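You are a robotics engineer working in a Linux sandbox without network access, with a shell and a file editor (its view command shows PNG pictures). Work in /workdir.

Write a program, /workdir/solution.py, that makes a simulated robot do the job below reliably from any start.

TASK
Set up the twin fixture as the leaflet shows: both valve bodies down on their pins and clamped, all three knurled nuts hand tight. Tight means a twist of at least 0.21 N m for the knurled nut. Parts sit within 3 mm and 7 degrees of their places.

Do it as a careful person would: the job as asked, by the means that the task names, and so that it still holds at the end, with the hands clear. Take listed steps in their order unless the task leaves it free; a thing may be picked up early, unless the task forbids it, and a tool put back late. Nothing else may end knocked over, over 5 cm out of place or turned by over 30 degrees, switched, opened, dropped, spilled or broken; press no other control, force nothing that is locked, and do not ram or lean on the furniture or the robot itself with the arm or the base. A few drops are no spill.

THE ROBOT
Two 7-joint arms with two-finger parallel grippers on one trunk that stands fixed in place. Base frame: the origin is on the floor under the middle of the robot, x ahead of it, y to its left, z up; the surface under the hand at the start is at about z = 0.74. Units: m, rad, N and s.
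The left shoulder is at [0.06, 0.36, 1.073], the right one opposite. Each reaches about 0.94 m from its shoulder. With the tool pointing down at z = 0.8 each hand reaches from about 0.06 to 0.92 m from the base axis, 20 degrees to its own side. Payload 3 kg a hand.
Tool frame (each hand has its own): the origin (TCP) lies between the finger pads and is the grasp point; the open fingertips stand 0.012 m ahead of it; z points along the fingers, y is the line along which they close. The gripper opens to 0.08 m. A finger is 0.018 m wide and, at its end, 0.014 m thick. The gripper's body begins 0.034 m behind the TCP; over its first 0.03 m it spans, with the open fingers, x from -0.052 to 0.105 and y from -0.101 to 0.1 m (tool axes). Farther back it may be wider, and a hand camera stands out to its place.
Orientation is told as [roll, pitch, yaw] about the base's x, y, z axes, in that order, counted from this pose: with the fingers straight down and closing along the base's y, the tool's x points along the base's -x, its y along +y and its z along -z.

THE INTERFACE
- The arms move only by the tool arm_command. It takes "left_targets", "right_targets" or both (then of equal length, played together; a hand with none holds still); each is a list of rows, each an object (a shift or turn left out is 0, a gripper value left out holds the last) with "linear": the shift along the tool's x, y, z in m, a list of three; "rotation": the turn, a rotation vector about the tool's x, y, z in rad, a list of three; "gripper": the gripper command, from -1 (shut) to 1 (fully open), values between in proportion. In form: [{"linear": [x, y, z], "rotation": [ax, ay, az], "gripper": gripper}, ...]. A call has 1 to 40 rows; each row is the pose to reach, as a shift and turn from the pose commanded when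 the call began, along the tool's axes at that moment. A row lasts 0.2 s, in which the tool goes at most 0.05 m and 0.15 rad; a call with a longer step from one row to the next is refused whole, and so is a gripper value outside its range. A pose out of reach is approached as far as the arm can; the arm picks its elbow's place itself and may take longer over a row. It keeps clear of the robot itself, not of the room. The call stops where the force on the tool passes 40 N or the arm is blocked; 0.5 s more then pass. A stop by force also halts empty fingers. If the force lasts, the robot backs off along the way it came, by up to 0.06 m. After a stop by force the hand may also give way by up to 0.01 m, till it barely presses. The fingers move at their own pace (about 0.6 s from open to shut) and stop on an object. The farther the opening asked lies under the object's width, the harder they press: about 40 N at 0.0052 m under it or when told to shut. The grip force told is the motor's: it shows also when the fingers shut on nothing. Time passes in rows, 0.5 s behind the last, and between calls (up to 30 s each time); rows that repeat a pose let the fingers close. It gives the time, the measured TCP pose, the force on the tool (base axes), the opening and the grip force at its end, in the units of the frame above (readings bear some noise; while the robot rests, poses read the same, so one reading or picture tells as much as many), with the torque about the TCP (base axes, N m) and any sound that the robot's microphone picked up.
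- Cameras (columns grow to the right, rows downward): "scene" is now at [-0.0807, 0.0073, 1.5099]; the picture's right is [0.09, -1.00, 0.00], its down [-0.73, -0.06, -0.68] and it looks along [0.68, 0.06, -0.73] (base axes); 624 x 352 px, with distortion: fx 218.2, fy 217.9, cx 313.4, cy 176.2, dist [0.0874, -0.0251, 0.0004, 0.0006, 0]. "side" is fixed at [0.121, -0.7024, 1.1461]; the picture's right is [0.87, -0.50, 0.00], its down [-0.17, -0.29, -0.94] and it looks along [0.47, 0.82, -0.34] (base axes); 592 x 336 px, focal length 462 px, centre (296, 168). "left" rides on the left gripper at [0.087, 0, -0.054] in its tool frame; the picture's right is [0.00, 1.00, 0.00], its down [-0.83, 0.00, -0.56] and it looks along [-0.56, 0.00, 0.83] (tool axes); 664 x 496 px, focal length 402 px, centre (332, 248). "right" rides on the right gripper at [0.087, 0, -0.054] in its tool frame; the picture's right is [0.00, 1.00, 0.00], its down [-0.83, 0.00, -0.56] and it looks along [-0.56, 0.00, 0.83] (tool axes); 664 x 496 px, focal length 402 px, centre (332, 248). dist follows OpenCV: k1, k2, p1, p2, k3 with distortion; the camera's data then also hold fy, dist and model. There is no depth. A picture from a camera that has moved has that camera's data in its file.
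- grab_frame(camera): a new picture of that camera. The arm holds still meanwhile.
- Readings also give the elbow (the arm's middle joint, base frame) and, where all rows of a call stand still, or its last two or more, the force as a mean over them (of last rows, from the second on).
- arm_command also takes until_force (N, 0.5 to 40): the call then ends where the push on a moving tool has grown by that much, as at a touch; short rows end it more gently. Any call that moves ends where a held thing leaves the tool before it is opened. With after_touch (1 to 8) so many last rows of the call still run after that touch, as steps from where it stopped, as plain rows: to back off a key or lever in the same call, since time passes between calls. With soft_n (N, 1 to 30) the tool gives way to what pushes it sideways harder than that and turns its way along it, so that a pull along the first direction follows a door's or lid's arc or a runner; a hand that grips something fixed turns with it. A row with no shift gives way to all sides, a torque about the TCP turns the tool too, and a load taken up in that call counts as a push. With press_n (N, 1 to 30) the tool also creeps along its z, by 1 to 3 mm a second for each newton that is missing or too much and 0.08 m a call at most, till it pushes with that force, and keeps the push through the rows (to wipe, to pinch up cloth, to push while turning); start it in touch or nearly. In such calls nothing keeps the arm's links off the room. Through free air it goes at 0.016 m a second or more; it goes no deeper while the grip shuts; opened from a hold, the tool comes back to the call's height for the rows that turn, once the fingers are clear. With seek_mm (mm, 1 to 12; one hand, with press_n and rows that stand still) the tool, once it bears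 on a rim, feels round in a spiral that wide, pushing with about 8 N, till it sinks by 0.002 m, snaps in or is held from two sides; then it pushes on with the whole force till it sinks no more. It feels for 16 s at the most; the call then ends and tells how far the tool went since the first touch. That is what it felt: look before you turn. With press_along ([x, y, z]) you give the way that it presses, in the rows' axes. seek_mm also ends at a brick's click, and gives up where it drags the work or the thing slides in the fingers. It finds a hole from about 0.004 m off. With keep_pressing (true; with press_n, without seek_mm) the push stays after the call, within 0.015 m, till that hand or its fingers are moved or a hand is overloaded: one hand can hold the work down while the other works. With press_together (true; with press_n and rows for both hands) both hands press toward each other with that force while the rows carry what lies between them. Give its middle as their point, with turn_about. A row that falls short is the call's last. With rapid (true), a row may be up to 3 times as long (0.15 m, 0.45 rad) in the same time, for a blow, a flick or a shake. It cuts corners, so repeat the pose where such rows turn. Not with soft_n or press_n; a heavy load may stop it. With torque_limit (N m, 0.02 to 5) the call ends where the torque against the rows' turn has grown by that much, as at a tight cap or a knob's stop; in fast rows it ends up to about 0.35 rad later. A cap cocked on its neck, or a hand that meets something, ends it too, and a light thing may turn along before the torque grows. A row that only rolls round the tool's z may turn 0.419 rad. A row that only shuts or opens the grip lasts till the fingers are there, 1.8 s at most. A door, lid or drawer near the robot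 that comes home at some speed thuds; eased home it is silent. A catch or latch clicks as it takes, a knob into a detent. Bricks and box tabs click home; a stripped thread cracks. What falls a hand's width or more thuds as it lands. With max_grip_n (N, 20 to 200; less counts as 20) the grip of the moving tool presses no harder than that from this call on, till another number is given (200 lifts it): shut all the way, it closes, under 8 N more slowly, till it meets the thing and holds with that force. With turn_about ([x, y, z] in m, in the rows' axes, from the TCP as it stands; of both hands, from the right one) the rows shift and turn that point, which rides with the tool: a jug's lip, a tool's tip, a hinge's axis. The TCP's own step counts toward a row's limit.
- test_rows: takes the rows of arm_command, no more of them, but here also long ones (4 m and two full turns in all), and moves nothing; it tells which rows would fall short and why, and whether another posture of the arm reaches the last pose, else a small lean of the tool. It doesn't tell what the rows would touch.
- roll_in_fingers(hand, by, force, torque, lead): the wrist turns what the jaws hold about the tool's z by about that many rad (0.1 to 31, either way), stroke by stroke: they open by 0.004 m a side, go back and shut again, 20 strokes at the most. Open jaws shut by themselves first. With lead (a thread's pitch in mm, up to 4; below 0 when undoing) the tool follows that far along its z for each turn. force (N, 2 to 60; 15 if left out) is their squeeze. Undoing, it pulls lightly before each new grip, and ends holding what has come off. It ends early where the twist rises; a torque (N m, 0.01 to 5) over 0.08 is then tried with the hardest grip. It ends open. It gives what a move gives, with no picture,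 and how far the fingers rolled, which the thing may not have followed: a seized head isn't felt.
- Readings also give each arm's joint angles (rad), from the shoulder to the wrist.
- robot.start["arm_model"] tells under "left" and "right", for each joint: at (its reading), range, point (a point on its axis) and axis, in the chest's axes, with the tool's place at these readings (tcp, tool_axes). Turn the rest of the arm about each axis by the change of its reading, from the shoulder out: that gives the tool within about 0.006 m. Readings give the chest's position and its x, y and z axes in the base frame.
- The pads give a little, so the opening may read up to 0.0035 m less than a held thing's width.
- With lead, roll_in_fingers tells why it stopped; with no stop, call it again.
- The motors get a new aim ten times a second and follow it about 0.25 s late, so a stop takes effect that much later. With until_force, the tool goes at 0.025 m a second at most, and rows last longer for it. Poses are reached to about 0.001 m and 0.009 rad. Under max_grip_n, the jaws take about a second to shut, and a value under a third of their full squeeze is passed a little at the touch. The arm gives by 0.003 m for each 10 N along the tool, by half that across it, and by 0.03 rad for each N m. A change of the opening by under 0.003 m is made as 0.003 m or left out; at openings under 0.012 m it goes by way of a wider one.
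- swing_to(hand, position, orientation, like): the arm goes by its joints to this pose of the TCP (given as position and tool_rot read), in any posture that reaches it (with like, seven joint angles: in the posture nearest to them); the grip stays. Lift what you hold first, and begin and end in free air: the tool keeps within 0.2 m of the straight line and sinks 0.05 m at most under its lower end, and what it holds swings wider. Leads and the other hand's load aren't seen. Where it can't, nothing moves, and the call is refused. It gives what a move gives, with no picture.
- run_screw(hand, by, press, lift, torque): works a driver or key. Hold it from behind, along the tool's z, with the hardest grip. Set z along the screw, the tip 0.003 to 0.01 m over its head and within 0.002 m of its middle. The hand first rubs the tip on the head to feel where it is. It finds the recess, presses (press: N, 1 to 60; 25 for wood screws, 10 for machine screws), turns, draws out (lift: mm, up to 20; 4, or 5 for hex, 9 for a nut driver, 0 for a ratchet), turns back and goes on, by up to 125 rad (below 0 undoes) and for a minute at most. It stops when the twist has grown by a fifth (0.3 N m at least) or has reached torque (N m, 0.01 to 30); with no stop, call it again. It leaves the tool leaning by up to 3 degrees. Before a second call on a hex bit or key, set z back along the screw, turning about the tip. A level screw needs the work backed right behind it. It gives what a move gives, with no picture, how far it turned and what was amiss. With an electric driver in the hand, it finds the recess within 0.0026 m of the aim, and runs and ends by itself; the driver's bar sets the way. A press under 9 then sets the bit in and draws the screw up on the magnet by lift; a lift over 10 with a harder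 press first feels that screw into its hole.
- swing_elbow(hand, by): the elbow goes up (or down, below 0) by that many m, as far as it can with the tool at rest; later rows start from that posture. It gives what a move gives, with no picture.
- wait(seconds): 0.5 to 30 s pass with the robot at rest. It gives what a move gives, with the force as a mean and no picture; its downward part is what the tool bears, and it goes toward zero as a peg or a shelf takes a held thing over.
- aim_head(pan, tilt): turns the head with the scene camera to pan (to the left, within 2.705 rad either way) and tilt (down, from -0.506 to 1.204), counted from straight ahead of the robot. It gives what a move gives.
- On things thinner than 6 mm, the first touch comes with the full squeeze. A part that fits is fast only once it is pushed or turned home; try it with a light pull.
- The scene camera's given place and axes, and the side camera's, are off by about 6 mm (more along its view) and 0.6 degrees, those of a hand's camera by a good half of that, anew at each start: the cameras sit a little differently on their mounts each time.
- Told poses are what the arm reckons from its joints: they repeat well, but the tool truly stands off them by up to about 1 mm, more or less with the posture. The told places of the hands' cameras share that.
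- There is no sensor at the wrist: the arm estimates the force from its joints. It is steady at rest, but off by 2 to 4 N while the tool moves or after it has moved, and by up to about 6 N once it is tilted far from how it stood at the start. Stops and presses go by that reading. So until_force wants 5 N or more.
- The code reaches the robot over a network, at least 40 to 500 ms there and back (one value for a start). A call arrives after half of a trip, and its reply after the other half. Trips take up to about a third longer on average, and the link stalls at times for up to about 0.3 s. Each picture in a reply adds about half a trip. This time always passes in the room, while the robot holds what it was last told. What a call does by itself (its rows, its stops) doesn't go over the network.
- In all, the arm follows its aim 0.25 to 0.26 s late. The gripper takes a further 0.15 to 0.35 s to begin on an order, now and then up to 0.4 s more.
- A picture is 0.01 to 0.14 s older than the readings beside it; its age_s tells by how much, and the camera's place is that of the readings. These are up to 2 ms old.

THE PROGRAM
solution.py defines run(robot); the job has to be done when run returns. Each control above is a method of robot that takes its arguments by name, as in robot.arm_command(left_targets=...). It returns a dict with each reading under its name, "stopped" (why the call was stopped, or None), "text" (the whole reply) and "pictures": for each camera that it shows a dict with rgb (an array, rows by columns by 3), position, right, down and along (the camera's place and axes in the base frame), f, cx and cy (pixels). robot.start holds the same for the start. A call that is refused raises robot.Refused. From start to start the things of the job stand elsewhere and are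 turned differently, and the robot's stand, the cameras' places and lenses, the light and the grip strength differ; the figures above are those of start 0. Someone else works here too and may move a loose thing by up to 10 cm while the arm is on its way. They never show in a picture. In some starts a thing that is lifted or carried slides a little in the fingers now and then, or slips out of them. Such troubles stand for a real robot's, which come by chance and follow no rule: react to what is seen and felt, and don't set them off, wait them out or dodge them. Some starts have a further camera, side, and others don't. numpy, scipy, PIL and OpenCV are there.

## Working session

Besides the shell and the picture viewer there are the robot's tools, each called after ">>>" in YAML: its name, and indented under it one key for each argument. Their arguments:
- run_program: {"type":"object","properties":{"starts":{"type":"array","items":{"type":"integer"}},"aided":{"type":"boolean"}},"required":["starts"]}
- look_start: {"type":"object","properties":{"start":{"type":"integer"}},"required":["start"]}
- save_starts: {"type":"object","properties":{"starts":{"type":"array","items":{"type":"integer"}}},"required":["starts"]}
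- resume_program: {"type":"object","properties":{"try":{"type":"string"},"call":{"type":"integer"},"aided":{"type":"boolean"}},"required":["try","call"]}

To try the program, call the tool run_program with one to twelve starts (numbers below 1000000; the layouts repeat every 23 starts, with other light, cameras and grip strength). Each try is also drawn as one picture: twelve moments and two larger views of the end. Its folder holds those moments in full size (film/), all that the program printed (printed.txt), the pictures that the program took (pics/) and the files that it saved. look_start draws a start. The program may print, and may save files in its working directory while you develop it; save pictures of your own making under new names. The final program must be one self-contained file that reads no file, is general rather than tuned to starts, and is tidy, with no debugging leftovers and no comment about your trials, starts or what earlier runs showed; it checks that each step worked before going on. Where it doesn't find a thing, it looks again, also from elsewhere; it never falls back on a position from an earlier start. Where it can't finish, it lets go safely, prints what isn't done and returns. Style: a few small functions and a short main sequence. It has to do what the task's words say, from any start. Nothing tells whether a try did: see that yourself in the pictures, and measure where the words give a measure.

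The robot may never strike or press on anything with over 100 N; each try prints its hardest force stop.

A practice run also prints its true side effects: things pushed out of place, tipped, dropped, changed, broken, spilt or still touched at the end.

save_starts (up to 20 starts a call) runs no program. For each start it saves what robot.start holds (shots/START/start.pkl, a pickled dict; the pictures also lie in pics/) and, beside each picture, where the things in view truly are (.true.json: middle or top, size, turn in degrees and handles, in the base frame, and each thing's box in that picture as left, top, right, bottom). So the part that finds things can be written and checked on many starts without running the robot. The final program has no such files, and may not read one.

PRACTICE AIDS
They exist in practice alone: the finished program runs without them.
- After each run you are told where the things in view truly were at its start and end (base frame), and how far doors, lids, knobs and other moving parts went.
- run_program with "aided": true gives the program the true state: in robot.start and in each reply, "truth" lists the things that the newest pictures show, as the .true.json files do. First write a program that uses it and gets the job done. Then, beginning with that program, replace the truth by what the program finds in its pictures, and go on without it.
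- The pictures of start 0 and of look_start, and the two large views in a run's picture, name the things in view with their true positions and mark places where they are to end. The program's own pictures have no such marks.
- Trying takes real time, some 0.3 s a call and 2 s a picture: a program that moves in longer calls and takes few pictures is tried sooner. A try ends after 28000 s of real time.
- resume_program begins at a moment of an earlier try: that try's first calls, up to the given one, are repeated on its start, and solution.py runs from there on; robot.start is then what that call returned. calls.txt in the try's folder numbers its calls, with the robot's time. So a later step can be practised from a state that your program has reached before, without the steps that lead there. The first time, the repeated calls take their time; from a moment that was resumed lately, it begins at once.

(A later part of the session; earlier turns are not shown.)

View /workdir/tmp/o.png

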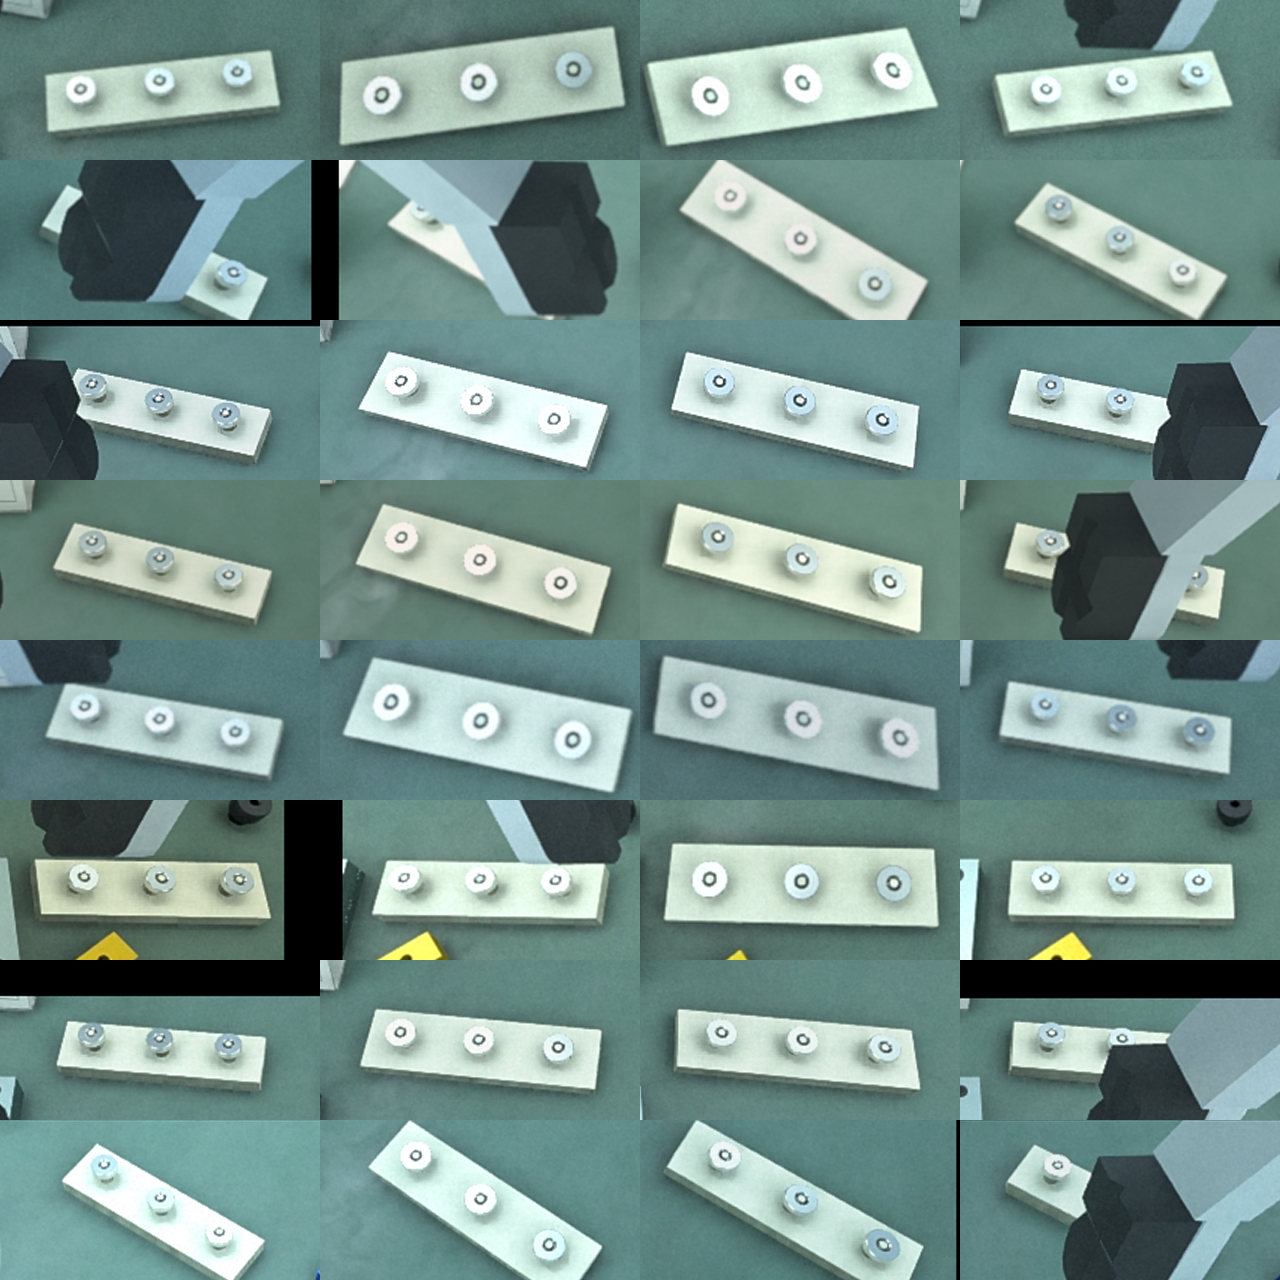

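```bash
cd /workdir; ls -la . src runs; cat src/a_core.py
```

```text
.:
total 116
drwxr-xr-x  8 agent agent 4096 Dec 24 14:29 .
drwxr-xr-x 22 root  root  4096 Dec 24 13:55 ..
-rw-r--r--  1 agent agent 1379 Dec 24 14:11 ba0.py
-rw-r--r--  1 agent agent 1933 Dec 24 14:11 ba1.py
-rw-r--r--  1 agent agent 1049 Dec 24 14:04 lib0.py
-rw-r--r--  1 agent agent 5136 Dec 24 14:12 meas.py
-rw-r--r--  1 agent agent  642 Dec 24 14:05 mm.py
-rw-r--r--  1 agent agent  394 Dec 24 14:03 mont.py
-rw-r--r--  1 agent agent 1792 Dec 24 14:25 off.py
drwxr-xr-x  2 agent agent 4096 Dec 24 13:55 pics
drwxr-xr-x 14 agent agent 4096 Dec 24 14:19 runs
drwxr-xr-x 25 agent agent 4096 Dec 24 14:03 shots
-rw-r--r--  1 agent agent 4731 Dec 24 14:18 solution.py
drwxr-xr-x  2 agent agent 4096 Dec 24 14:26 src
drwxr-xr-x  3 agent agent 4096 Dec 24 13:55 start0
-rw-r--r--  1 agent agent 1461 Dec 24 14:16 t1.py
-rw-r--r--  1 agent agent  611 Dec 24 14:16 t2.py
-rw-r--r--  1 agent agent 1147 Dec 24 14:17 t3.py
-rw-r--r--  1 agent agent  810 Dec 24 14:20 t4.py
-rw-r--r--  1 agent agent  434 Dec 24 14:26 t5.py
-rw-r--r--  1 agent agent 1695 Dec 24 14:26 t6.py
-rw-r--r--  1 agent agent 1322 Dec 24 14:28 t7.py
-rw-r--r--  1 agent agent 1277 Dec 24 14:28 t8.py
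-rw-r--r--  1 agent agent  432 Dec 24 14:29 t9.py
-rw-r--r--  1 agent agent  743 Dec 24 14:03 tab.py
drwxr-xr-x  2 agent agent 4096 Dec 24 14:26 tmp

runs:
total 56
drwxr-xr-x 14 agent agent 4096 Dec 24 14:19 .
drwxr-xr-x  8 agent agent 4096 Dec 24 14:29 ..
drwxr-xr-x  3 agent agent 4096 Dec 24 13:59 002_start1
drwxr-xr-x  4 agent agent 4096 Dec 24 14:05 004_start0
drwxr-xr-x  4 agent agent 4096 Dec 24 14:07 005_start0
drwxr-xr-x  4 agent agent 4096 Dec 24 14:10 006_start0
drwxr-xr-x  4 agent agent 4096 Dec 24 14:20 007_start12
drwxr-xr-x  4 agent agent 4096 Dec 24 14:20 007_start14
drwxr-xr-x  4 agent agent 4096 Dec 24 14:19 007_start16
drwxr-xr-x  4 agent agent 4096 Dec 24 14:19 007_start17
drwxr-xr-x  4 agent agent 4096 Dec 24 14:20 007_start2
drwxr-xr-x  4 agent agent 4096 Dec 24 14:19 007_start3
drwxr-xr-x  4 agent agent 4096 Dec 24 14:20 007_start4
drwxr-xr-x  4 agent agent 4096 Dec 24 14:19 007_start6

src:
total 32
drwxr-xr-x 2 agent agent  4096 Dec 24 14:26 .
drwxr-xr-x 8 agent agent  4096 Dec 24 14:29 ..
-rw-r--r-- 1 agent agent  4974 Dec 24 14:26 a_core.py
-rw-r--r-- 1 agent agent 15161 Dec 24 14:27 b_vision.py
"""Sets up the twin fixture in the leaflet's order: pins, valve bodies, heel posts, clamps, washers, nuts.

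Parts are found by fitting their outlines in the hand cameras, which are first calibrated on the fixture's
holes. Poses are 4 x 4 matrices in the base frame; a part's own origin is the middle of its foot.
"""
from dataclasses import dataclass, field
from itertools import combinations, product

import cv2
import numpy as np
from scipy.ndimage import map_coordinates
from scipy.optimize import least_squares
from scipy.spatial.transform import Rotation

MM = 0.001
QUARTER = np.pi / 2


class Failed(Exception):
    """A step did not work out."""


# ---------------------------------------------------------------- poses

def shift(x=0.0, y=0.0, z=0.0):
    pose = np.eye(4)
    pose[:3, 3] = x, y, z
    return pose


def turn(x=0.0, y=0.0, z=0.0):
    pose = np.eye(4)
    pose[:3, :3] = Rotation.from_rotvec([x, y, z]).as_matrix()
    return pose


def twist(six):
    return shift(*six[:3]) @ turn(*six[3:6])


def apply(pose, points):
    return points @ pose[:3, :3].T + pose[:3, 3]


def rotvec(pose):
    return Rotation.from_matrix(pose[:3, :3]).as_rotvec()


def heading(vector):
    return np.arctan2(vector[1], vector[0])


def apart(a, b):
    """The distance between two poses, seen from above."""
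    return np.linalg.norm(a[:2, 3] - b[:2, 3])


inv = np.linalg.inv
DOWN = turn(y=np.pi)


def tool_pose(point, yaw, pitch=0.0):
    """The tool at a point; a positive pitch raises its camera."""
    return shift(*point) @ turn(z=yaw) @ turn(y=pitch) @ DOWN


# ---------------------------------------------------------------- the parts (sizes in mm)

def ring(diameter, z, x=0, y=0):
    angles = np.linspace(0, 2 * np.pi, 32, endpoint=False)
    return MM * np.c_[x + diameter / 2 * np.cos(angles), y + diameter / 2 * np.sin(angles), np.full(32, z)]


def lathe(*profile):
    return np.vstack([ring(*step) for step in profile])


def prism(width, *profile):
    return MM * np.array([[x, y, z] for x, z in profile for y in (-width / 2, width / 2)])


def block(length, width, low, high):
    return prism(width, *product((-length / 2, length / 2), (low, high)))


@dataclass(eq=False)
class Kind:
    name: str
    solids: list                                    # convex pieces
    marks: list = field(default_factory=list)       # flat outlines, each with the way it faces (+1 up, -1 down)
    colour: str = ''
    rests: list = field(default_factory=list)       # the ways it can lie, upright first
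    symmetry: int = 1                               # like turns about its axis; 0 if round
    shiny: bool = False                             # its sides mirror the bench, so only its marks show

    def __post_init__(self):
        self.points = np.vstack(self.solids)
        self.height = self.points[:, 2].max()
        self.middle = np.array([0, 0, self.height / 2])


def bores(low, high, *holes):
    return [(ring(d, z, x, y), way) for d, x, y in holes for z, way in ((high, 1), (low, -1))]


UPRIGHT, FLIPPED, ON_END = np.eye(4), turn(x=np.pi), turn(y=-QUARTER)
ON_SIDES = [turn(x=QUARTER), turn(x=-QUARTER)]

PIN = Kind('locating pin',
           [lathe((6.4, 0), (7.8, 1), (7.8, 12)), lathe((17, 12), (17.9, 12.5), (17.9, 21.3), (17, 21.8)),
            lathe((8, 22), (8, 31.5), (5.6, 34))],
           colour='yellow', rests=[UPRIGHT, ON_END], symmetry=0)
POST = Kind('heel post',
            [lathe((6.4, 0), (7.8, 1), (7.8, 12)), lathe((15.7, 12), (15.7, 41.8)),
             lathe((6, 42), (6, 47), (4, 49))],
            colour='red', rests=[UPRIGHT, ON_END], symmetry=0)
BODY = Kind('valve body', [block(70, 50, 0, 20)],
            [(block(69.8, 49.8, 19.9, 19.9), 1)] + bores(0, 20, (8.6, -22, 0), (8.6, 22, 0), (12, 0, -12), (12, 0, 12)),
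            colour='bright', rests=[UPRIGHT], symmetry=2, shiny=True)
STRAP = Kind('strap clamp', [prism(25.6, (-35, 0), (-35, 12), (19, 12), (35, 5.2), (35, 0))],
             bores(0, 12, (9.4, 7, 0), (7, -23, 0)), colour='blue', rests=[UPRIGHT, FLIPPED, ON_END] + ON_SIDES)
BRIDGE = Kind('bridge clamp', [block(47.7, 25.7, 5.2, 17), block(28.5, 25.7, 0, 5.2)], bores(0, 17, (9.4, 0, 0)),
              colour='yellow', rests=[UPRIGHT, FLIPPED, ON_END, ON_SIDES[0]], symmetry=2)
WASHER = Kind('washer', [lathe((22.8, 0.4), (22.8, 4.6))], bores(0.8, 4.2, (8.8, 0, 0)),
              colour='bright', rests=[UPRIGHT], symmetry=0)
NUT = Kind('knurled nut', [lathe((18, 0), (18, 8)), lathe((29.6, 8.5), (29.6, 18.5))], bores(1, 17.8, (7.8, 0, 0)),
           colour='dark', rests=[UPRIGHT, FLIPPED, ON_END], symmetry=0)

# The fixture's origin is the middle of its top; its y runs along the studs.
HOLES = [(8.3, 0, y) for y in (-134, -72, -28, 28, 72, 134)]
SCREWS = [(12.8, x, y) for x in (-40, 40) for y in (-148, 148)]
STUDS = (-104, 0, 104)
PLATE_HEIGHT = 20 * MM
PLATE = Kind('fixture', [block(112, 324, -20, 0)], [(ring(d, 0, x, y), 1) for d, x, y in HOLES + SCREWS], shiny=True)
```

```bash
cd /workdir; cat src/b_vision.py; cat off.py; cat solution.py
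```

```text
# ---------------------------------------------------------------- pictures

CAMERA = np.array([[0, -0.8268, -0.5625, 0.0867], [1, 0, 0, 0], [0, -0.5625, 0.8268, -0.0538], [0, 0, 0, 1]])
ON_BENCH = (0.02, 0.02, 0, 0, 0, 0.3)


def disc(size):
    return cv2.getStructuringElement(cv2.MORPH_ELLIPSE, (size, size))


def hull(pixels):
    return cv2.convexHull(pixels.astype(np.float32))


def paint(image, pixels, value=1):
    cv2.fillConvexPoly(image, np.round(hull(pixels) * 16).astype(np.int32), value, shift=4)


def pad_boxes(width):
    """The two fingertips at an opening, in the tool's frame."""
    return [apply(shift(y=side * (width / 2 + 7 * MM)), block(18, 14, -6, 12)) for side in (-1, 1)]


class View:
    """A picture of a hand's camera; mount is how that camera sits off its told place."""

    def __init__(self, picture, mount, width):
        axes = np.array([picture['right'], picture['down'], picture['along']]).T
        self.told = shift(*picture['position']) @ turn(*Rotation.from_matrix(axes).as_rotvec())
        self.tool = self.told @ inv(CAMERA)
        self.rgb = cv2.GaussianBlur(np.asarray(picture['rgb'], np.float32), (0, 0), 0.7)
        self.f, self.centre = picture['f'], np.array([picture['cx'], picture['cy']]) - 0.5
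        self.size = np.array(self.rgb.shape[1::-1])
        self.width = width
        self.set_mount(mount)

    def set_mount(self, mount):
        self.camera = self.told @ twist(mount)
        self.to_camera = inv(self.camera)
        self.eye = self.camera[:3, 3]

    def project(self, points):
        local = apply(self.to_camera, np.atleast_2d(points))
        return self.centre + self.f * local[:, :2] / np.maximum(local[:, 2:], 0.01)

    def on_level(self, pixels, z):
        """Where the rays through these pixels meet the height z."""
        pixels = np.atleast_2d(pixels)
        rays = np.c_[(pixels - self.centre) / self.f, np.ones(len(pixels))] @ self.camera[:3, :3].T
        return self.eye + rays * (z - self.eye[2]) / np.minimum(rays[:, 2:], -0.01)

    def shows(self, pixels, margin=3):
        return ((pixels > margin) & (pixels < self.size - 1 - margin)).all(axis=1)

    def cover(self, solids, grow=0):
        """The mask of the pixels that these convex solids take up."""
        mask = np.zeros(self.rgb.shape[:2], np.uint8)
        for solid in solids:
            paint(mask, self.project(solid))
        return cv2.dilate(mask, disc(2 * grow + 1))

    def fingers(self):
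        roots = [np.vstack([pad[::2], pad + [0, np.sign(pad[0, 1]) * 14 * MM, -30 * MM]]) for pad in pad_boxes(self.width)]
        return self.cover([apply(self.tool, solid) for solid in pad_boxes(self.width) + roots], grow=10)


def outline(view, kind, pose):
    """Points along the edges that a part shows, with the edges' normals in the picture."""
    eye = apply(inv(pose), view.eye)
    solids = [] if kind.shiny else kind.solids
    shapes = [apply(pose, s) for s in solids + [m for m, way in kind.marks if way * (eye[2] - m[0, 2]) > 0.015]]
    flat = [view.project(shape) for shape in shapes]
    points, normals = [np.empty((0, 3))], [np.empty((0, 2))]
    for index, (shape, pixels) in enumerate(zip(shapes, flat)):
        loop = cv2.convexHull(pixels.astype(np.float32), returnPoints=False).ravel()
        loop = np.r_[loop, loop[0]]
        steps = np.diff(pixels[loop], axis=0)
        lengths = np.r_[0, np.cumsum(np.linalg.norm(steps, axis=1))]
        at = np.linspace(0, lengths[-1], int(np.clip(lengths[-1] / 2, 12, 150)), endpoint=False)
        along = steps[np.searchsorted(lengths, at, 'right').clip(1, len(steps)) - 1]
        spots = np.c_[tuple(np.interp(at, lengths, shape[loop, axis]) for axis in range(3))]
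        others = [hull(flat[i]) for i in range(len(solids)) if i != index and index < len(solids)]
        free = [all(cv2.pointPolygonTest(h, tuple(p), True) < -0.7 for h in others) for p in view.project(spots)]
        points.append(spots[free])
        normals.append((along[:, ::-1] * [1, -1] / (np.linalg.norm(along, axis=1, keepdims=True) + 1e-9))[free])
    return np.vstack(points), np.vstack(normals)


def hidden(view, points, boxes):
    """Which points lie behind any of the boxes, which are square to the tool."""
    to_tool = inv(view.tool)
    eye, rays = apply(to_tool, view.eye), (points - view.eye) @ to_tool[:3, :3].T + 1e-12
    behind = np.zeros(len(points), bool)
    for box in boxes:
        near, far = np.sort([(box.min(0) - 0.4 * MM - eye) / rays, (box.max(0) + 0.4 * MM - eye) / rays], axis=0)
        behind |= (near.max(1) < far.min(1)) & (near.max(1) < 1)
    return behind


def edges(view, kind, pose, reach):
    """For each outline point in sight: the point, its normal, the nearest strong edge, and whether there is one."""
    points, normals = outline(view, kind, pose)
    pixels = view.project(points)
    seen = view.shows(pixels) & ~hidden(view, points, pad_boxes(view.width))
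    points, normals, pixels = points[seen], normals[seen], pixels[seen]
    offsets = np.arange(-reach - 0.5, reach + 0.6, 0.25)
    probes = pixels[:, None] + offsets[:, None] * normals[:, None]
    colours = np.stack([map_coordinates(view.rgb[..., c], probes.T[::-1], order=1, mode='nearest').T for c in range(3)], -1)
    slope = np.linalg.norm(colours[:, 4:] - colours[:, :-4], axis=2) / np.sqrt(colours.sum(2).mean(1, keepdims=True) + 30)
    offsets = offsets[2:-2]
    best = (slope * np.exp(-0.5 * (offsets / reach) ** 2)).argmax(1)
    peak = slope[np.arange(len(best)), best]
    weights = np.maximum(slope - 0.7 * peak[:, None], 0) * (abs(offsets - offsets[best, None]) <= 1.5)
    found = (weights * offsets).sum(1) / (weights.sum(1) + 1e-9)
    return points, normals, pixels + found[:, None] * normals, (peak > 0.3) & (abs(found) < reach - 0.3)


def fit(views, kind, pose, slack=ON_BENCH, axes=np.eye(4), reaches=(5, 3, 2)):
    """Moves a pose till its outline lies on the pictures' edges; gives it and the share of the outline that does.

    slack is how far it may be off along and about the given axes.
    """
    frame = shift(*apply(pose, kind.middle)) @ turn(*rotvec(axes))
    slack, moved = np.array(slack, float), np.zeros(6)
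    posed = lambda six: frame @ twist(six) @ inv(frame) @ pose
    for reach in reaches:
        found = [(view, *edges(view, kind, posed(moved), reach)) for view in views]
        to_part, sharp = inv(posed(moved)), np.concatenate([entry[4] for entry in found])
        if sharp.sum() < 12:
            return pose, 0.0

        def misses(six):
            motion = posed(six) @ to_part
            return np.concatenate([((v.project(apply(motion, p)) - q) * n).sum(1) for v, p, n, q, _ in found])[sharp]

        miss = misses(moved)
        slopes = np.array([(misses(moved + 1e-5 * unit) - miss) / 1e-5 * s for unit, s in zip(np.eye(6), slack)]).T
        step, so_far = np.zeros(6), moved / np.maximum(slack, 1e-12)
        for scale in np.geomspace(reach / 2, 0.5, 6):
            weighted = slopes.T * 0.2 / (1 + ((miss + slopes @ step) / scale) ** 2)
            step = -np.linalg.solve(weighted @ slopes + np.eye(6), weighted @ miss + so_far)
        moved = moved + step * slack
    return posed(moved), float((abs(misses(moved)) < 0.8).sum() / len(sharp))


def dark_spots(view):
    """The middles of the small, round, dark spots in a picture: holes and screw heads."""
    grey = view.rgb.mean(2)
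    dark = grey < 0.66 * cv2.morphologyEx(grey, cv2.MORPH_CLOSE, disc(31))
    spots = []
    for contour in cv2.findContours(dark.astype(np.uint8), cv2.RETR_EXTERNAL, cv2.CHAIN_APPROX_NONE)[0]:
        if len(contour) >= 10:
            middle, (short, long), _ = cv2.fitEllipse(contour)
            if cv2.contourArea(contour) > 0.68 * short * long and 3 < short and long < min(40, 3 * short):
                spots.append(middle)
    return np.reshape(spots, (-1, 2))


def find_plate(view, z):
    """The fixture's pose that explains most dark spots in a picture, and how many these are."""
    pattern = MM * np.array([(x, y, 0) for _, x, y in HOLES + SCREWS])
    spots, best = view.on_level(dark_spots(view), z), (None, 0)
    for a, b in combinations(spots[np.argsort(spots[:, 1])], 2):
        for c, d in combinations(pattern[:len(HOLES)], 2):
            if abs(np.linalg.norm(b - a) - (d - c)[1]) < 5 * MM:
                pose = shift(*(a + b) / 2) @ turn(z=heading(b - a) - QUARTER) @ shift(*-(c + d) / 2)
                count = (np.linalg.norm(apply(pose, pattern)[:, None] - spots, axis=2).min(1) < 4 * MM).sum()
                best = max(best, (pose, count), key=lambda entry: entry[1])
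    return best


def solve_mount(views, plate):
    """The camera mount and the fixture's pose that agree best with these pictures of its holes."""
    found = []
    for view in views:
        pose, count = find_plate(view, plate[2, 3])
        if count >= 5 and apart(pose, plate) < 0.03:
            pose, _ = fit([view], PLATE, pose, (0.01, 0.01, 0.01, 0.03, 0.03, 0.03))
            points, normals, pixels, sharp = edges(view, PLATE, pose, 2)
            found.append((view, apply(inv(pose), points[sharp]), normals[sharp], pixels[sharp]))
    if len(found) < 3:
        raise Failed('the fixture shows in too few pictures to calibrate on')

    def misses(x):
        pose = plate @ twist([*x[6:9], 0, 0, x[9]])
        for view in views:
            view.set_mount(x[:6])
        return np.concatenate([((v.project(apply(pose, p)) - q) * n).sum(1) for v, p, n, q in found] + [x[:6] * 100])

    x = least_squares(misses, np.zeros(10), loss='soft_l1', f_scale=0.5, x_scale=MM).x
    if np.median(abs(misses(x))) > 0.7:
        raise Failed('the camera could not be calibrated')
    return x[:6], plate @ twist([*x[6:9], 0, 0, x[9]])


# ---------------------------------------------------------------- finding parts

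KINDS = (PIN, BODY, POST, STRAP, BRIDGE, WASHER, NUT)
PEG_HEIGHT = 21 * MM


@dataclass(eq=False)
class Part:
    kind: Kind
    pose: np.ndarray
    score: float = 1.0

    @property
    def middle(self):
        return apply(self.pose, self.kind.middle)

    @property
    def upright(self):
        return self.pose[2, 2] > 0.9

    def solids(self):
        return [apply(self.pose, solid) for solid in self.kind.solids]

    def distance(self, point):
        return np.linalg.norm(self.middle[:2] - point[:2])


def colour_masks(view):
    """Sorts the pixels by their colour against the bench's own."""
    sample = view.rgb[::4, ::4].reshape(-1, 3)
    green = (sample[:, 1] > 1.22 * sample[:, 0]) & (sample[:, 1] > 0.95 * sample[:, 2])
    image = cv2.GaussianBlur(view.rgb, (0, 0), 0.8) / np.median(sample[green] if green.any() else sample, axis=0) + 0.02
    red, light, blue = image[..., 0] / image[..., 1], image[..., 1], image[..., 2] / image[..., 1]
    masks = {'red': (red > 2.0) & (blue > 0.7), 'yellow': (blue < 0.84) & (red > 1.08), 'blue': blue > 1.38,
             'bright': (light > 1.25) & (red > 1.1) & (blue > 0.93)}
    masks['dark'] = ((blue > 1.055) & (light < 1.3) | (light < 0.36)) & ~(masks['red'] | masks['yellow'] | masks['blue'])
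    return {name: cv2.morphologyEx(mask.astype(np.uint8), cv2.MORPH_CLOSE, disc(3)) for name, mask in masks.items()}


def resting(kind, rest, point, yaw):
    """The pose of a part that lies on a level top with its middle over the point."""
    pose = turn(z=yaw) @ rest @ shift(*-kind.middle)
    return shift(point[0], point[1], point[2] - apply(pose, kind.points)[:, 2].min()) @ pose


def face(view, kind, pose):
    """The convex patches in the picture that show a part's own colour."""
    return [view.project(apply(pose, shape)) for shape in ([kind.marks[0][0]] if kind.shiny else kind.solids)]


def blob_guesses(view, kind, blob, corner, z):
    """For each way a part can lie, the pose whose shape is most like the blob."""
    middle = np.argwhere(blob).mean(0)[::-1] + corner
    for rest in kind.rests:
        turns = 1 if kind.symmetry == 0 and abs(rest[2, 2]) > 0.9 else 24
        tried = []
        for yaw in np.arange(turns) * 2 * np.pi / turns:
            level = z + apply(resting(kind, rest, (0, 0, 0), yaw), kind.middle)[2] * (2 if kind.shiny else 1)
            pose, shape = resting(kind, rest, (*view.on_level(middle, level)[0, :2], z), yaw), np.zeros_like(blob)
            for patch in face(view, kind, pose):
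                paint(shape, patch - corner)
            if not 0.4 < shape.sum() / blob.sum() < 2.5:
                break
            tried.append(((shape & blob).sum() / (shape | blob).sum(), pose))
        tried.sort(key=lambda entry: -entry[0])
        if tried and tried[0][0] > 0.5:
            best = tried[0][1]
            yield best
            if turns > 1 and kind.symmetry != 2:
                pivot = shift(*apply(best, kind.middle))
                yield pivot @ turn(z=np.pi) @ inv(pivot) @ best


def guesses(view, masks, open_ground, z):
    """Rough poses from coloured blobs and, for washers and nuts, from their holes."""
    for colour, mask in masks.items():
        for contour in cv2.findContours(mask & open_ground, cv2.RETR_EXTERNAL, cv2.CHAIN_APPROX_SIMPLE)[0]:
            x, y, width, height = cv2.boundingRect(contour)
            if cv2.contourArea(contour) > 60 and max(width, height) < 330:
                corner = np.array([x - width // 2, y - height // 2])
                blob = cv2.fillPoly(np.zeros((2 * height, 2 * width), np.uint8), [contour - corner], 1)
                for kind in KINDS:
                    if kind.colour == colour:
                        yield from ((kind, pose) for pose in blob_guesses(view, kind, blob, corner, z))
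    for spot in dark_spots(view):
        for kind, foot in ((WASHER, z + PEG_HEIGHT), (NUT, z)):
            if view.shows(spot[None])[0] and open_ground[int(spot[1]), int(spot[0])]:
                yield kind, shift(*view.on_level(spot, foot + kind.height - MM)[0, :2], foot)


def coloured(view, masks, kind, pose):
    """The share of a part's face that has the part's colour."""
    shape = np.zeros(view.rgb.shape[:2], np.uint8)
    for patch in face(view, kind, pose):
        paint(shape, patch)
    return (shape & masks[kind.colour]).sum() / max(shape.sum(), 1)


def find_parts(view, open_ground, z):
    """The parts that lie in full view on the bench, whose top is at z."""
    masks, found = colour_masks(view), []
    for kind, pose in guesses(view, masks, open_ground, z):
        if view.shows(view.project(apply(pose, kind.points)), -4).all() and coloured(view, masks, kind, pose) > 0.25:
            pose, share = fit([view], kind, pose, reaches=(6, 4, 2.5, 2))
            score = share * min(1, coloured(view, masks, kind, pose) / 0.7)
            if score > 0.5:
                found.append(Part(kind, pose, score))
    return distinct(found)


def distinct(parts):
    """Of several findings at one place, the best; a part is upright unless it clearly isn't."""
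    kept = []
    for part in sorted(parts, key=lambda p: -p.score - 0.08 * p.upright - (p.kind is BODY)):
        if all(other.distance(part.middle) > (0.028 if other.kind is BODY else 0.014) for other in kept):
            kept.append(part)
    return kept
import pickle,glob,time,json,sys,os
for f in sorted(glob.glob('/workdir/src/[a-e]_*.py')): exec(compile(open(f).read(),f,'exec'))
np.set_printoptions(suppress=True,linewidth=170,precision=2)
def truth(s):
    T={}
    for c in ('scene','left','right','side'):
        for t in json.load(open(f'/workdir/shots/{s%23}/pics/000_{c}.true.json'))['things']:T[tuple(t['centre'])]=t
    return list(T.values())
def load(s):
    cache=f'/workdir/tmp/cal{s}.pkl'
    L=pickle.load(open(sorted(glob.glob(f'/workdir/runs/*_start{s}/log.pkl'))[0],'rb'))
    V=[View(p,np.zeros(6),0.08) for n,t,o,p in L]
    for v,(n,t,o,p) in zip(V,L):v.arm=n;v.tag=t;v.raw=p['rgb']
    if not os.path.exists(cache):
        plate=max((find_plate(v,0.76) for v in V[:8]),key=lambda e:e[1])[0]
        pickle.dump({n:solve_mount([v for v in V if v.arm==n],plate) for n in('left','right')},open(cache,'wb'))
    cal=pickle.load(open(cache,'rb'))
    for v in V:v.set_mount(cal[v.arm][0])
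    return V,cal
def tile(view,kind,pose,size=220,raw=None,text=''):
    pts,_=outline(view,kind,pose);u=view.project(pts);a=view.project(apply(pose,kind.points));c=(a.max(0)+a.min(0))/2;h=np.ptp(a,axis=0).max()/2+10;k=size/(2*h)
    M=np.array([[-k,0,size/2+k*c[0]],[0,-k,size/2+k*c[1]]]);im=cv2.warpAffine(np.ascontiguousarray(view.raw if raw is None else raw),M,(size,size),flags=cv2.INTER_CUBIC)
    hid=hidden(view,pts,pad_boxes(view.width))
    for q,h in zip(u@M[:,:2].T+M[:,2],hid):cv2.circle(im,tuple(q.round().astype(int)),1,(255,255,0) if h else (255,0,255),-1)
    cv2.putText(im,text,(3,14),0,0.45,(255,255,0),1)
    return im
def sheet(T,cols,out='/workdir/tmp/o.png'):
    T=list(T)
    while len(T)%cols:T.append(T[0]*0)
    cv2.imwrite(out,np.vstack([np.hstack(T[i:i+cols]) for i in range(0,len(T),cols)])[...,::-1])
import numpy as np, cv2, pickle
from scipy.spatial.transform import Rotation as Rot
R0=np.diag([-1.,1,-1])
def rot_of(rpy): return Rot.from_euler('xyz',rpy).as_matrix()@R0
class Arm:
    def __init__(s,robot,name):
        s.r=robot;s.n=name;s.last=robot.start
        s.p=np.array(robot.start[name+'_position']);s.R=rot_of(robot.start[name+'_tool_rot'])
    def go(s,p,R=None,grip=None,step=0.045,hold=0,**kw):
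        p=np.array(p,float);R=s.R if R is None else R
        d=s.R.T@(p-s.p); rv=Rot.from_matrix(s.R.T@R).as_rotvec()
        n=int(max(1,np.ceil(np.linalg.norm(d)/step),np.ceil(np.linalg.norm(rv)/0.14)))
        rows=[{'linear':list(d*(i+1)/n),'rotation':list(rv*(i+1)/n)} for i in range(n)]
        rows+= [dict(rows[-1]) for _ in range(hold)]
        if grip is not None:
            for r in rows:r['gripper']=grip
        o=s.r.arm_command(**{s.n+'_targets':rows},**kw)
        s.last=o
        if o['stopped']:
            s.p=np.array(o[s.n+'_position']);s.R=rot_of(o[s.n+'_tool_rot'])
        else: s.p=p;s.R=R
        return o
import pickle,numpy as np,cv2
from scipy.optimize import least_squares
from scipy.spatial.transform import Rotation as Rot
def cam(pic,e=np.zeros(6)):
    C=np.array([pic['right'],pic['down'],pic['along']]).T
    u,_,vt=np.linalg.svd(C);C=u@vt
    return np.array(pic['position'])+C@e[:3], C@Rot.from_rotvec(e[3:6]).as_matrix()
def proj(pic,X,e=np.zeros(6)):
    p,C=cam(pic,e);q=(np.atleast_2d(X)-p)@C
    f=pic['f']*(1+(e[6] if len(e)>6 else 0))
    return q[:,:2]/q[:,2:]*f+[pic['cx']-.5,pic['cy']-.5]
def onz(pic,uv,z,e=np.zeros(6)):
    p,C=cam(pic,e);uv=np.atleast_2d(uv)
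    d=np.c_[(uv-[pic['cx']-.5,pic['cy']-.5])/pic['f'],np.ones(len(uv))]@C.T
    return p+d*((z-p[2])/d[:,2:])
def spots(rgb):
    g=rgb.astype(np.float32).mean(2)
    bg=cv2.morphologyEx(g,cv2.MORPH_CLOSE,cv2.getStructuringElement(cv2.MORPH_ELLIPSE,(31,31)))
    m=(g<0.62*bg).astype(np.uint8);out=[]
    for c in cv2.findContours(m,cv2.RETR_EXTERNAL,cv2.CHAIN_APPROX_NONE)[0]:
        if len(c)<10:continue
        (x,y),(a,b),t=cv2.fitEllipse(c);A=cv2.contourArea(c)
        if A>0.9*np.pi*a*b/4 and max(a,b)<40 and min(a,b)>3:out.append((x,y,a+1,b+1))
    return np.array(out)
ys=np.array([-.134,-.072,-.028,.028,.072,.134])
M=np.array([[0,y] for y in ys]+[[a,b] for a in(-.04,.04) for b in (-.148,.148)])
def find_plate(pic):
    s=spots(pic['rgb']);P=onz(pic,s[:,:2],0.76)[:,:2];best=(0,None)
    for i in range(len(P)):
      for j in range(len(P)):
        d=P[j]-P[i];l=np.linalg.norm(d)
        if d[1]<=0.8*l:continue
        for a in range(6):
          for b in range(a+1,6):
            if abs(ys[b]-ys[a]-l)<0.005:
                u=d/l;R=np.array([[u[1],u[0]],[-u[0],u[1]]]);c=(P[i]+P[j])/2-u*(ys[a]+ys[b])/2
                n=(np.linalg.norm((M@R.T+c)[:,None]-P,axis=2).min(1)<0.004).sum()
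                if n>best[0]:best=(n,c,np.degrees(np.arctan2(-u[0],u[1])))
    return best
SH={'left':np.array([.06,.36,1.073]),'right':np.array([.06,-.36,1.073])}
def stretch(n,p,R):
    z=R[:,2];v=SH[n]-(p-0.207*z);a=v@z
    return np.hypot(a,np.linalg.norm(v-a*z)-0.088)
def rows(A,p,R,n):
    d=A.R.T@(p-A.p); rv=Rot.from_matrix(A.R.T@R).as_rotvec()
    return [{'linear':list(d*min(1,(i+1)/n)),'rotation':list(rv*min(1,(i+1)/n))} for i in range(n+1)]
def both(robot,L,Rr,pl,pr,R):
    n=int(max(np.ceil(max(np.linalg.norm(pl-L.p),np.linalg.norm(pr-Rr.p))/0.045),3))
    o=robot.arm_command(left_targets=rows(L,pl,R,n),right_targets=rows(Rr,pr,R,n))
    L.p,Rr.p,L.R,Rr.R=pl,pr,R,R
    if o['stopped']:print(o['stopped'])
    return o
LOG=[]
def snap(robot,n,o,tag):
    f=robot.grab_frame(camera=n)['pictures'][n]
    LOG.append((n,tag,{k:v for k,v in o.items() if k!='pictures'},f));return f
def run(robot):
    L=Arm(robot,'left');Rr=Arm(robot,'right');pics=[]
    for x,pit,yl,yr in ((0.47,0.3,0.16,-0.42),(0.70,0.2,0.18,-0.42),(0.70,0.2,0.48,-0.14),(0.47,0.3,0.50,-0.12)):
        o=both(robot,L,Rr,np.array([x,yl,1.1]),np.array([x,yr,1.1]),rot_of([0,pit,0]))
        pics+=[snap(robot,'left',o,'survey'),snap(robot,'right',o,'survey')]
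    b=max((find_plate(p) for p in pics),key=lambda b:b[0]);print(b)
    for A,sg in((Rr,-1),(L,1)):
        for d,pit,yaw in ((0.26,-0.35,0),(0.26,0.05,0.8*sg),(0.27,0.3,-0.3*sg),(0.27,0.05,-1.5*sg)):
            R=rot_of([0,pit,yaw]);p=np.r_[b[1],0.76]+[0,0.03*sg,0]-R@np.array([-0.5628,0,0.8266])*d-R@np.array([0.087,0,-0.054])
            while stretch(A.n,p,R)>0.69:
                v=SH[A.n]-p;v[2]=0;p=p+0.005*v/np.linalg.norm(v)
            o=A.go(p,R,hold=1)
            if o['stopped']:print(o['stopped'])
            snap(robot,A.n,o,'cal')
        if A is Rr:A.go([0.40,-0.42,1.08],rot_of([0,0,0]))
    pickle.dump(LOG,open('log.pkl','wb'))
```

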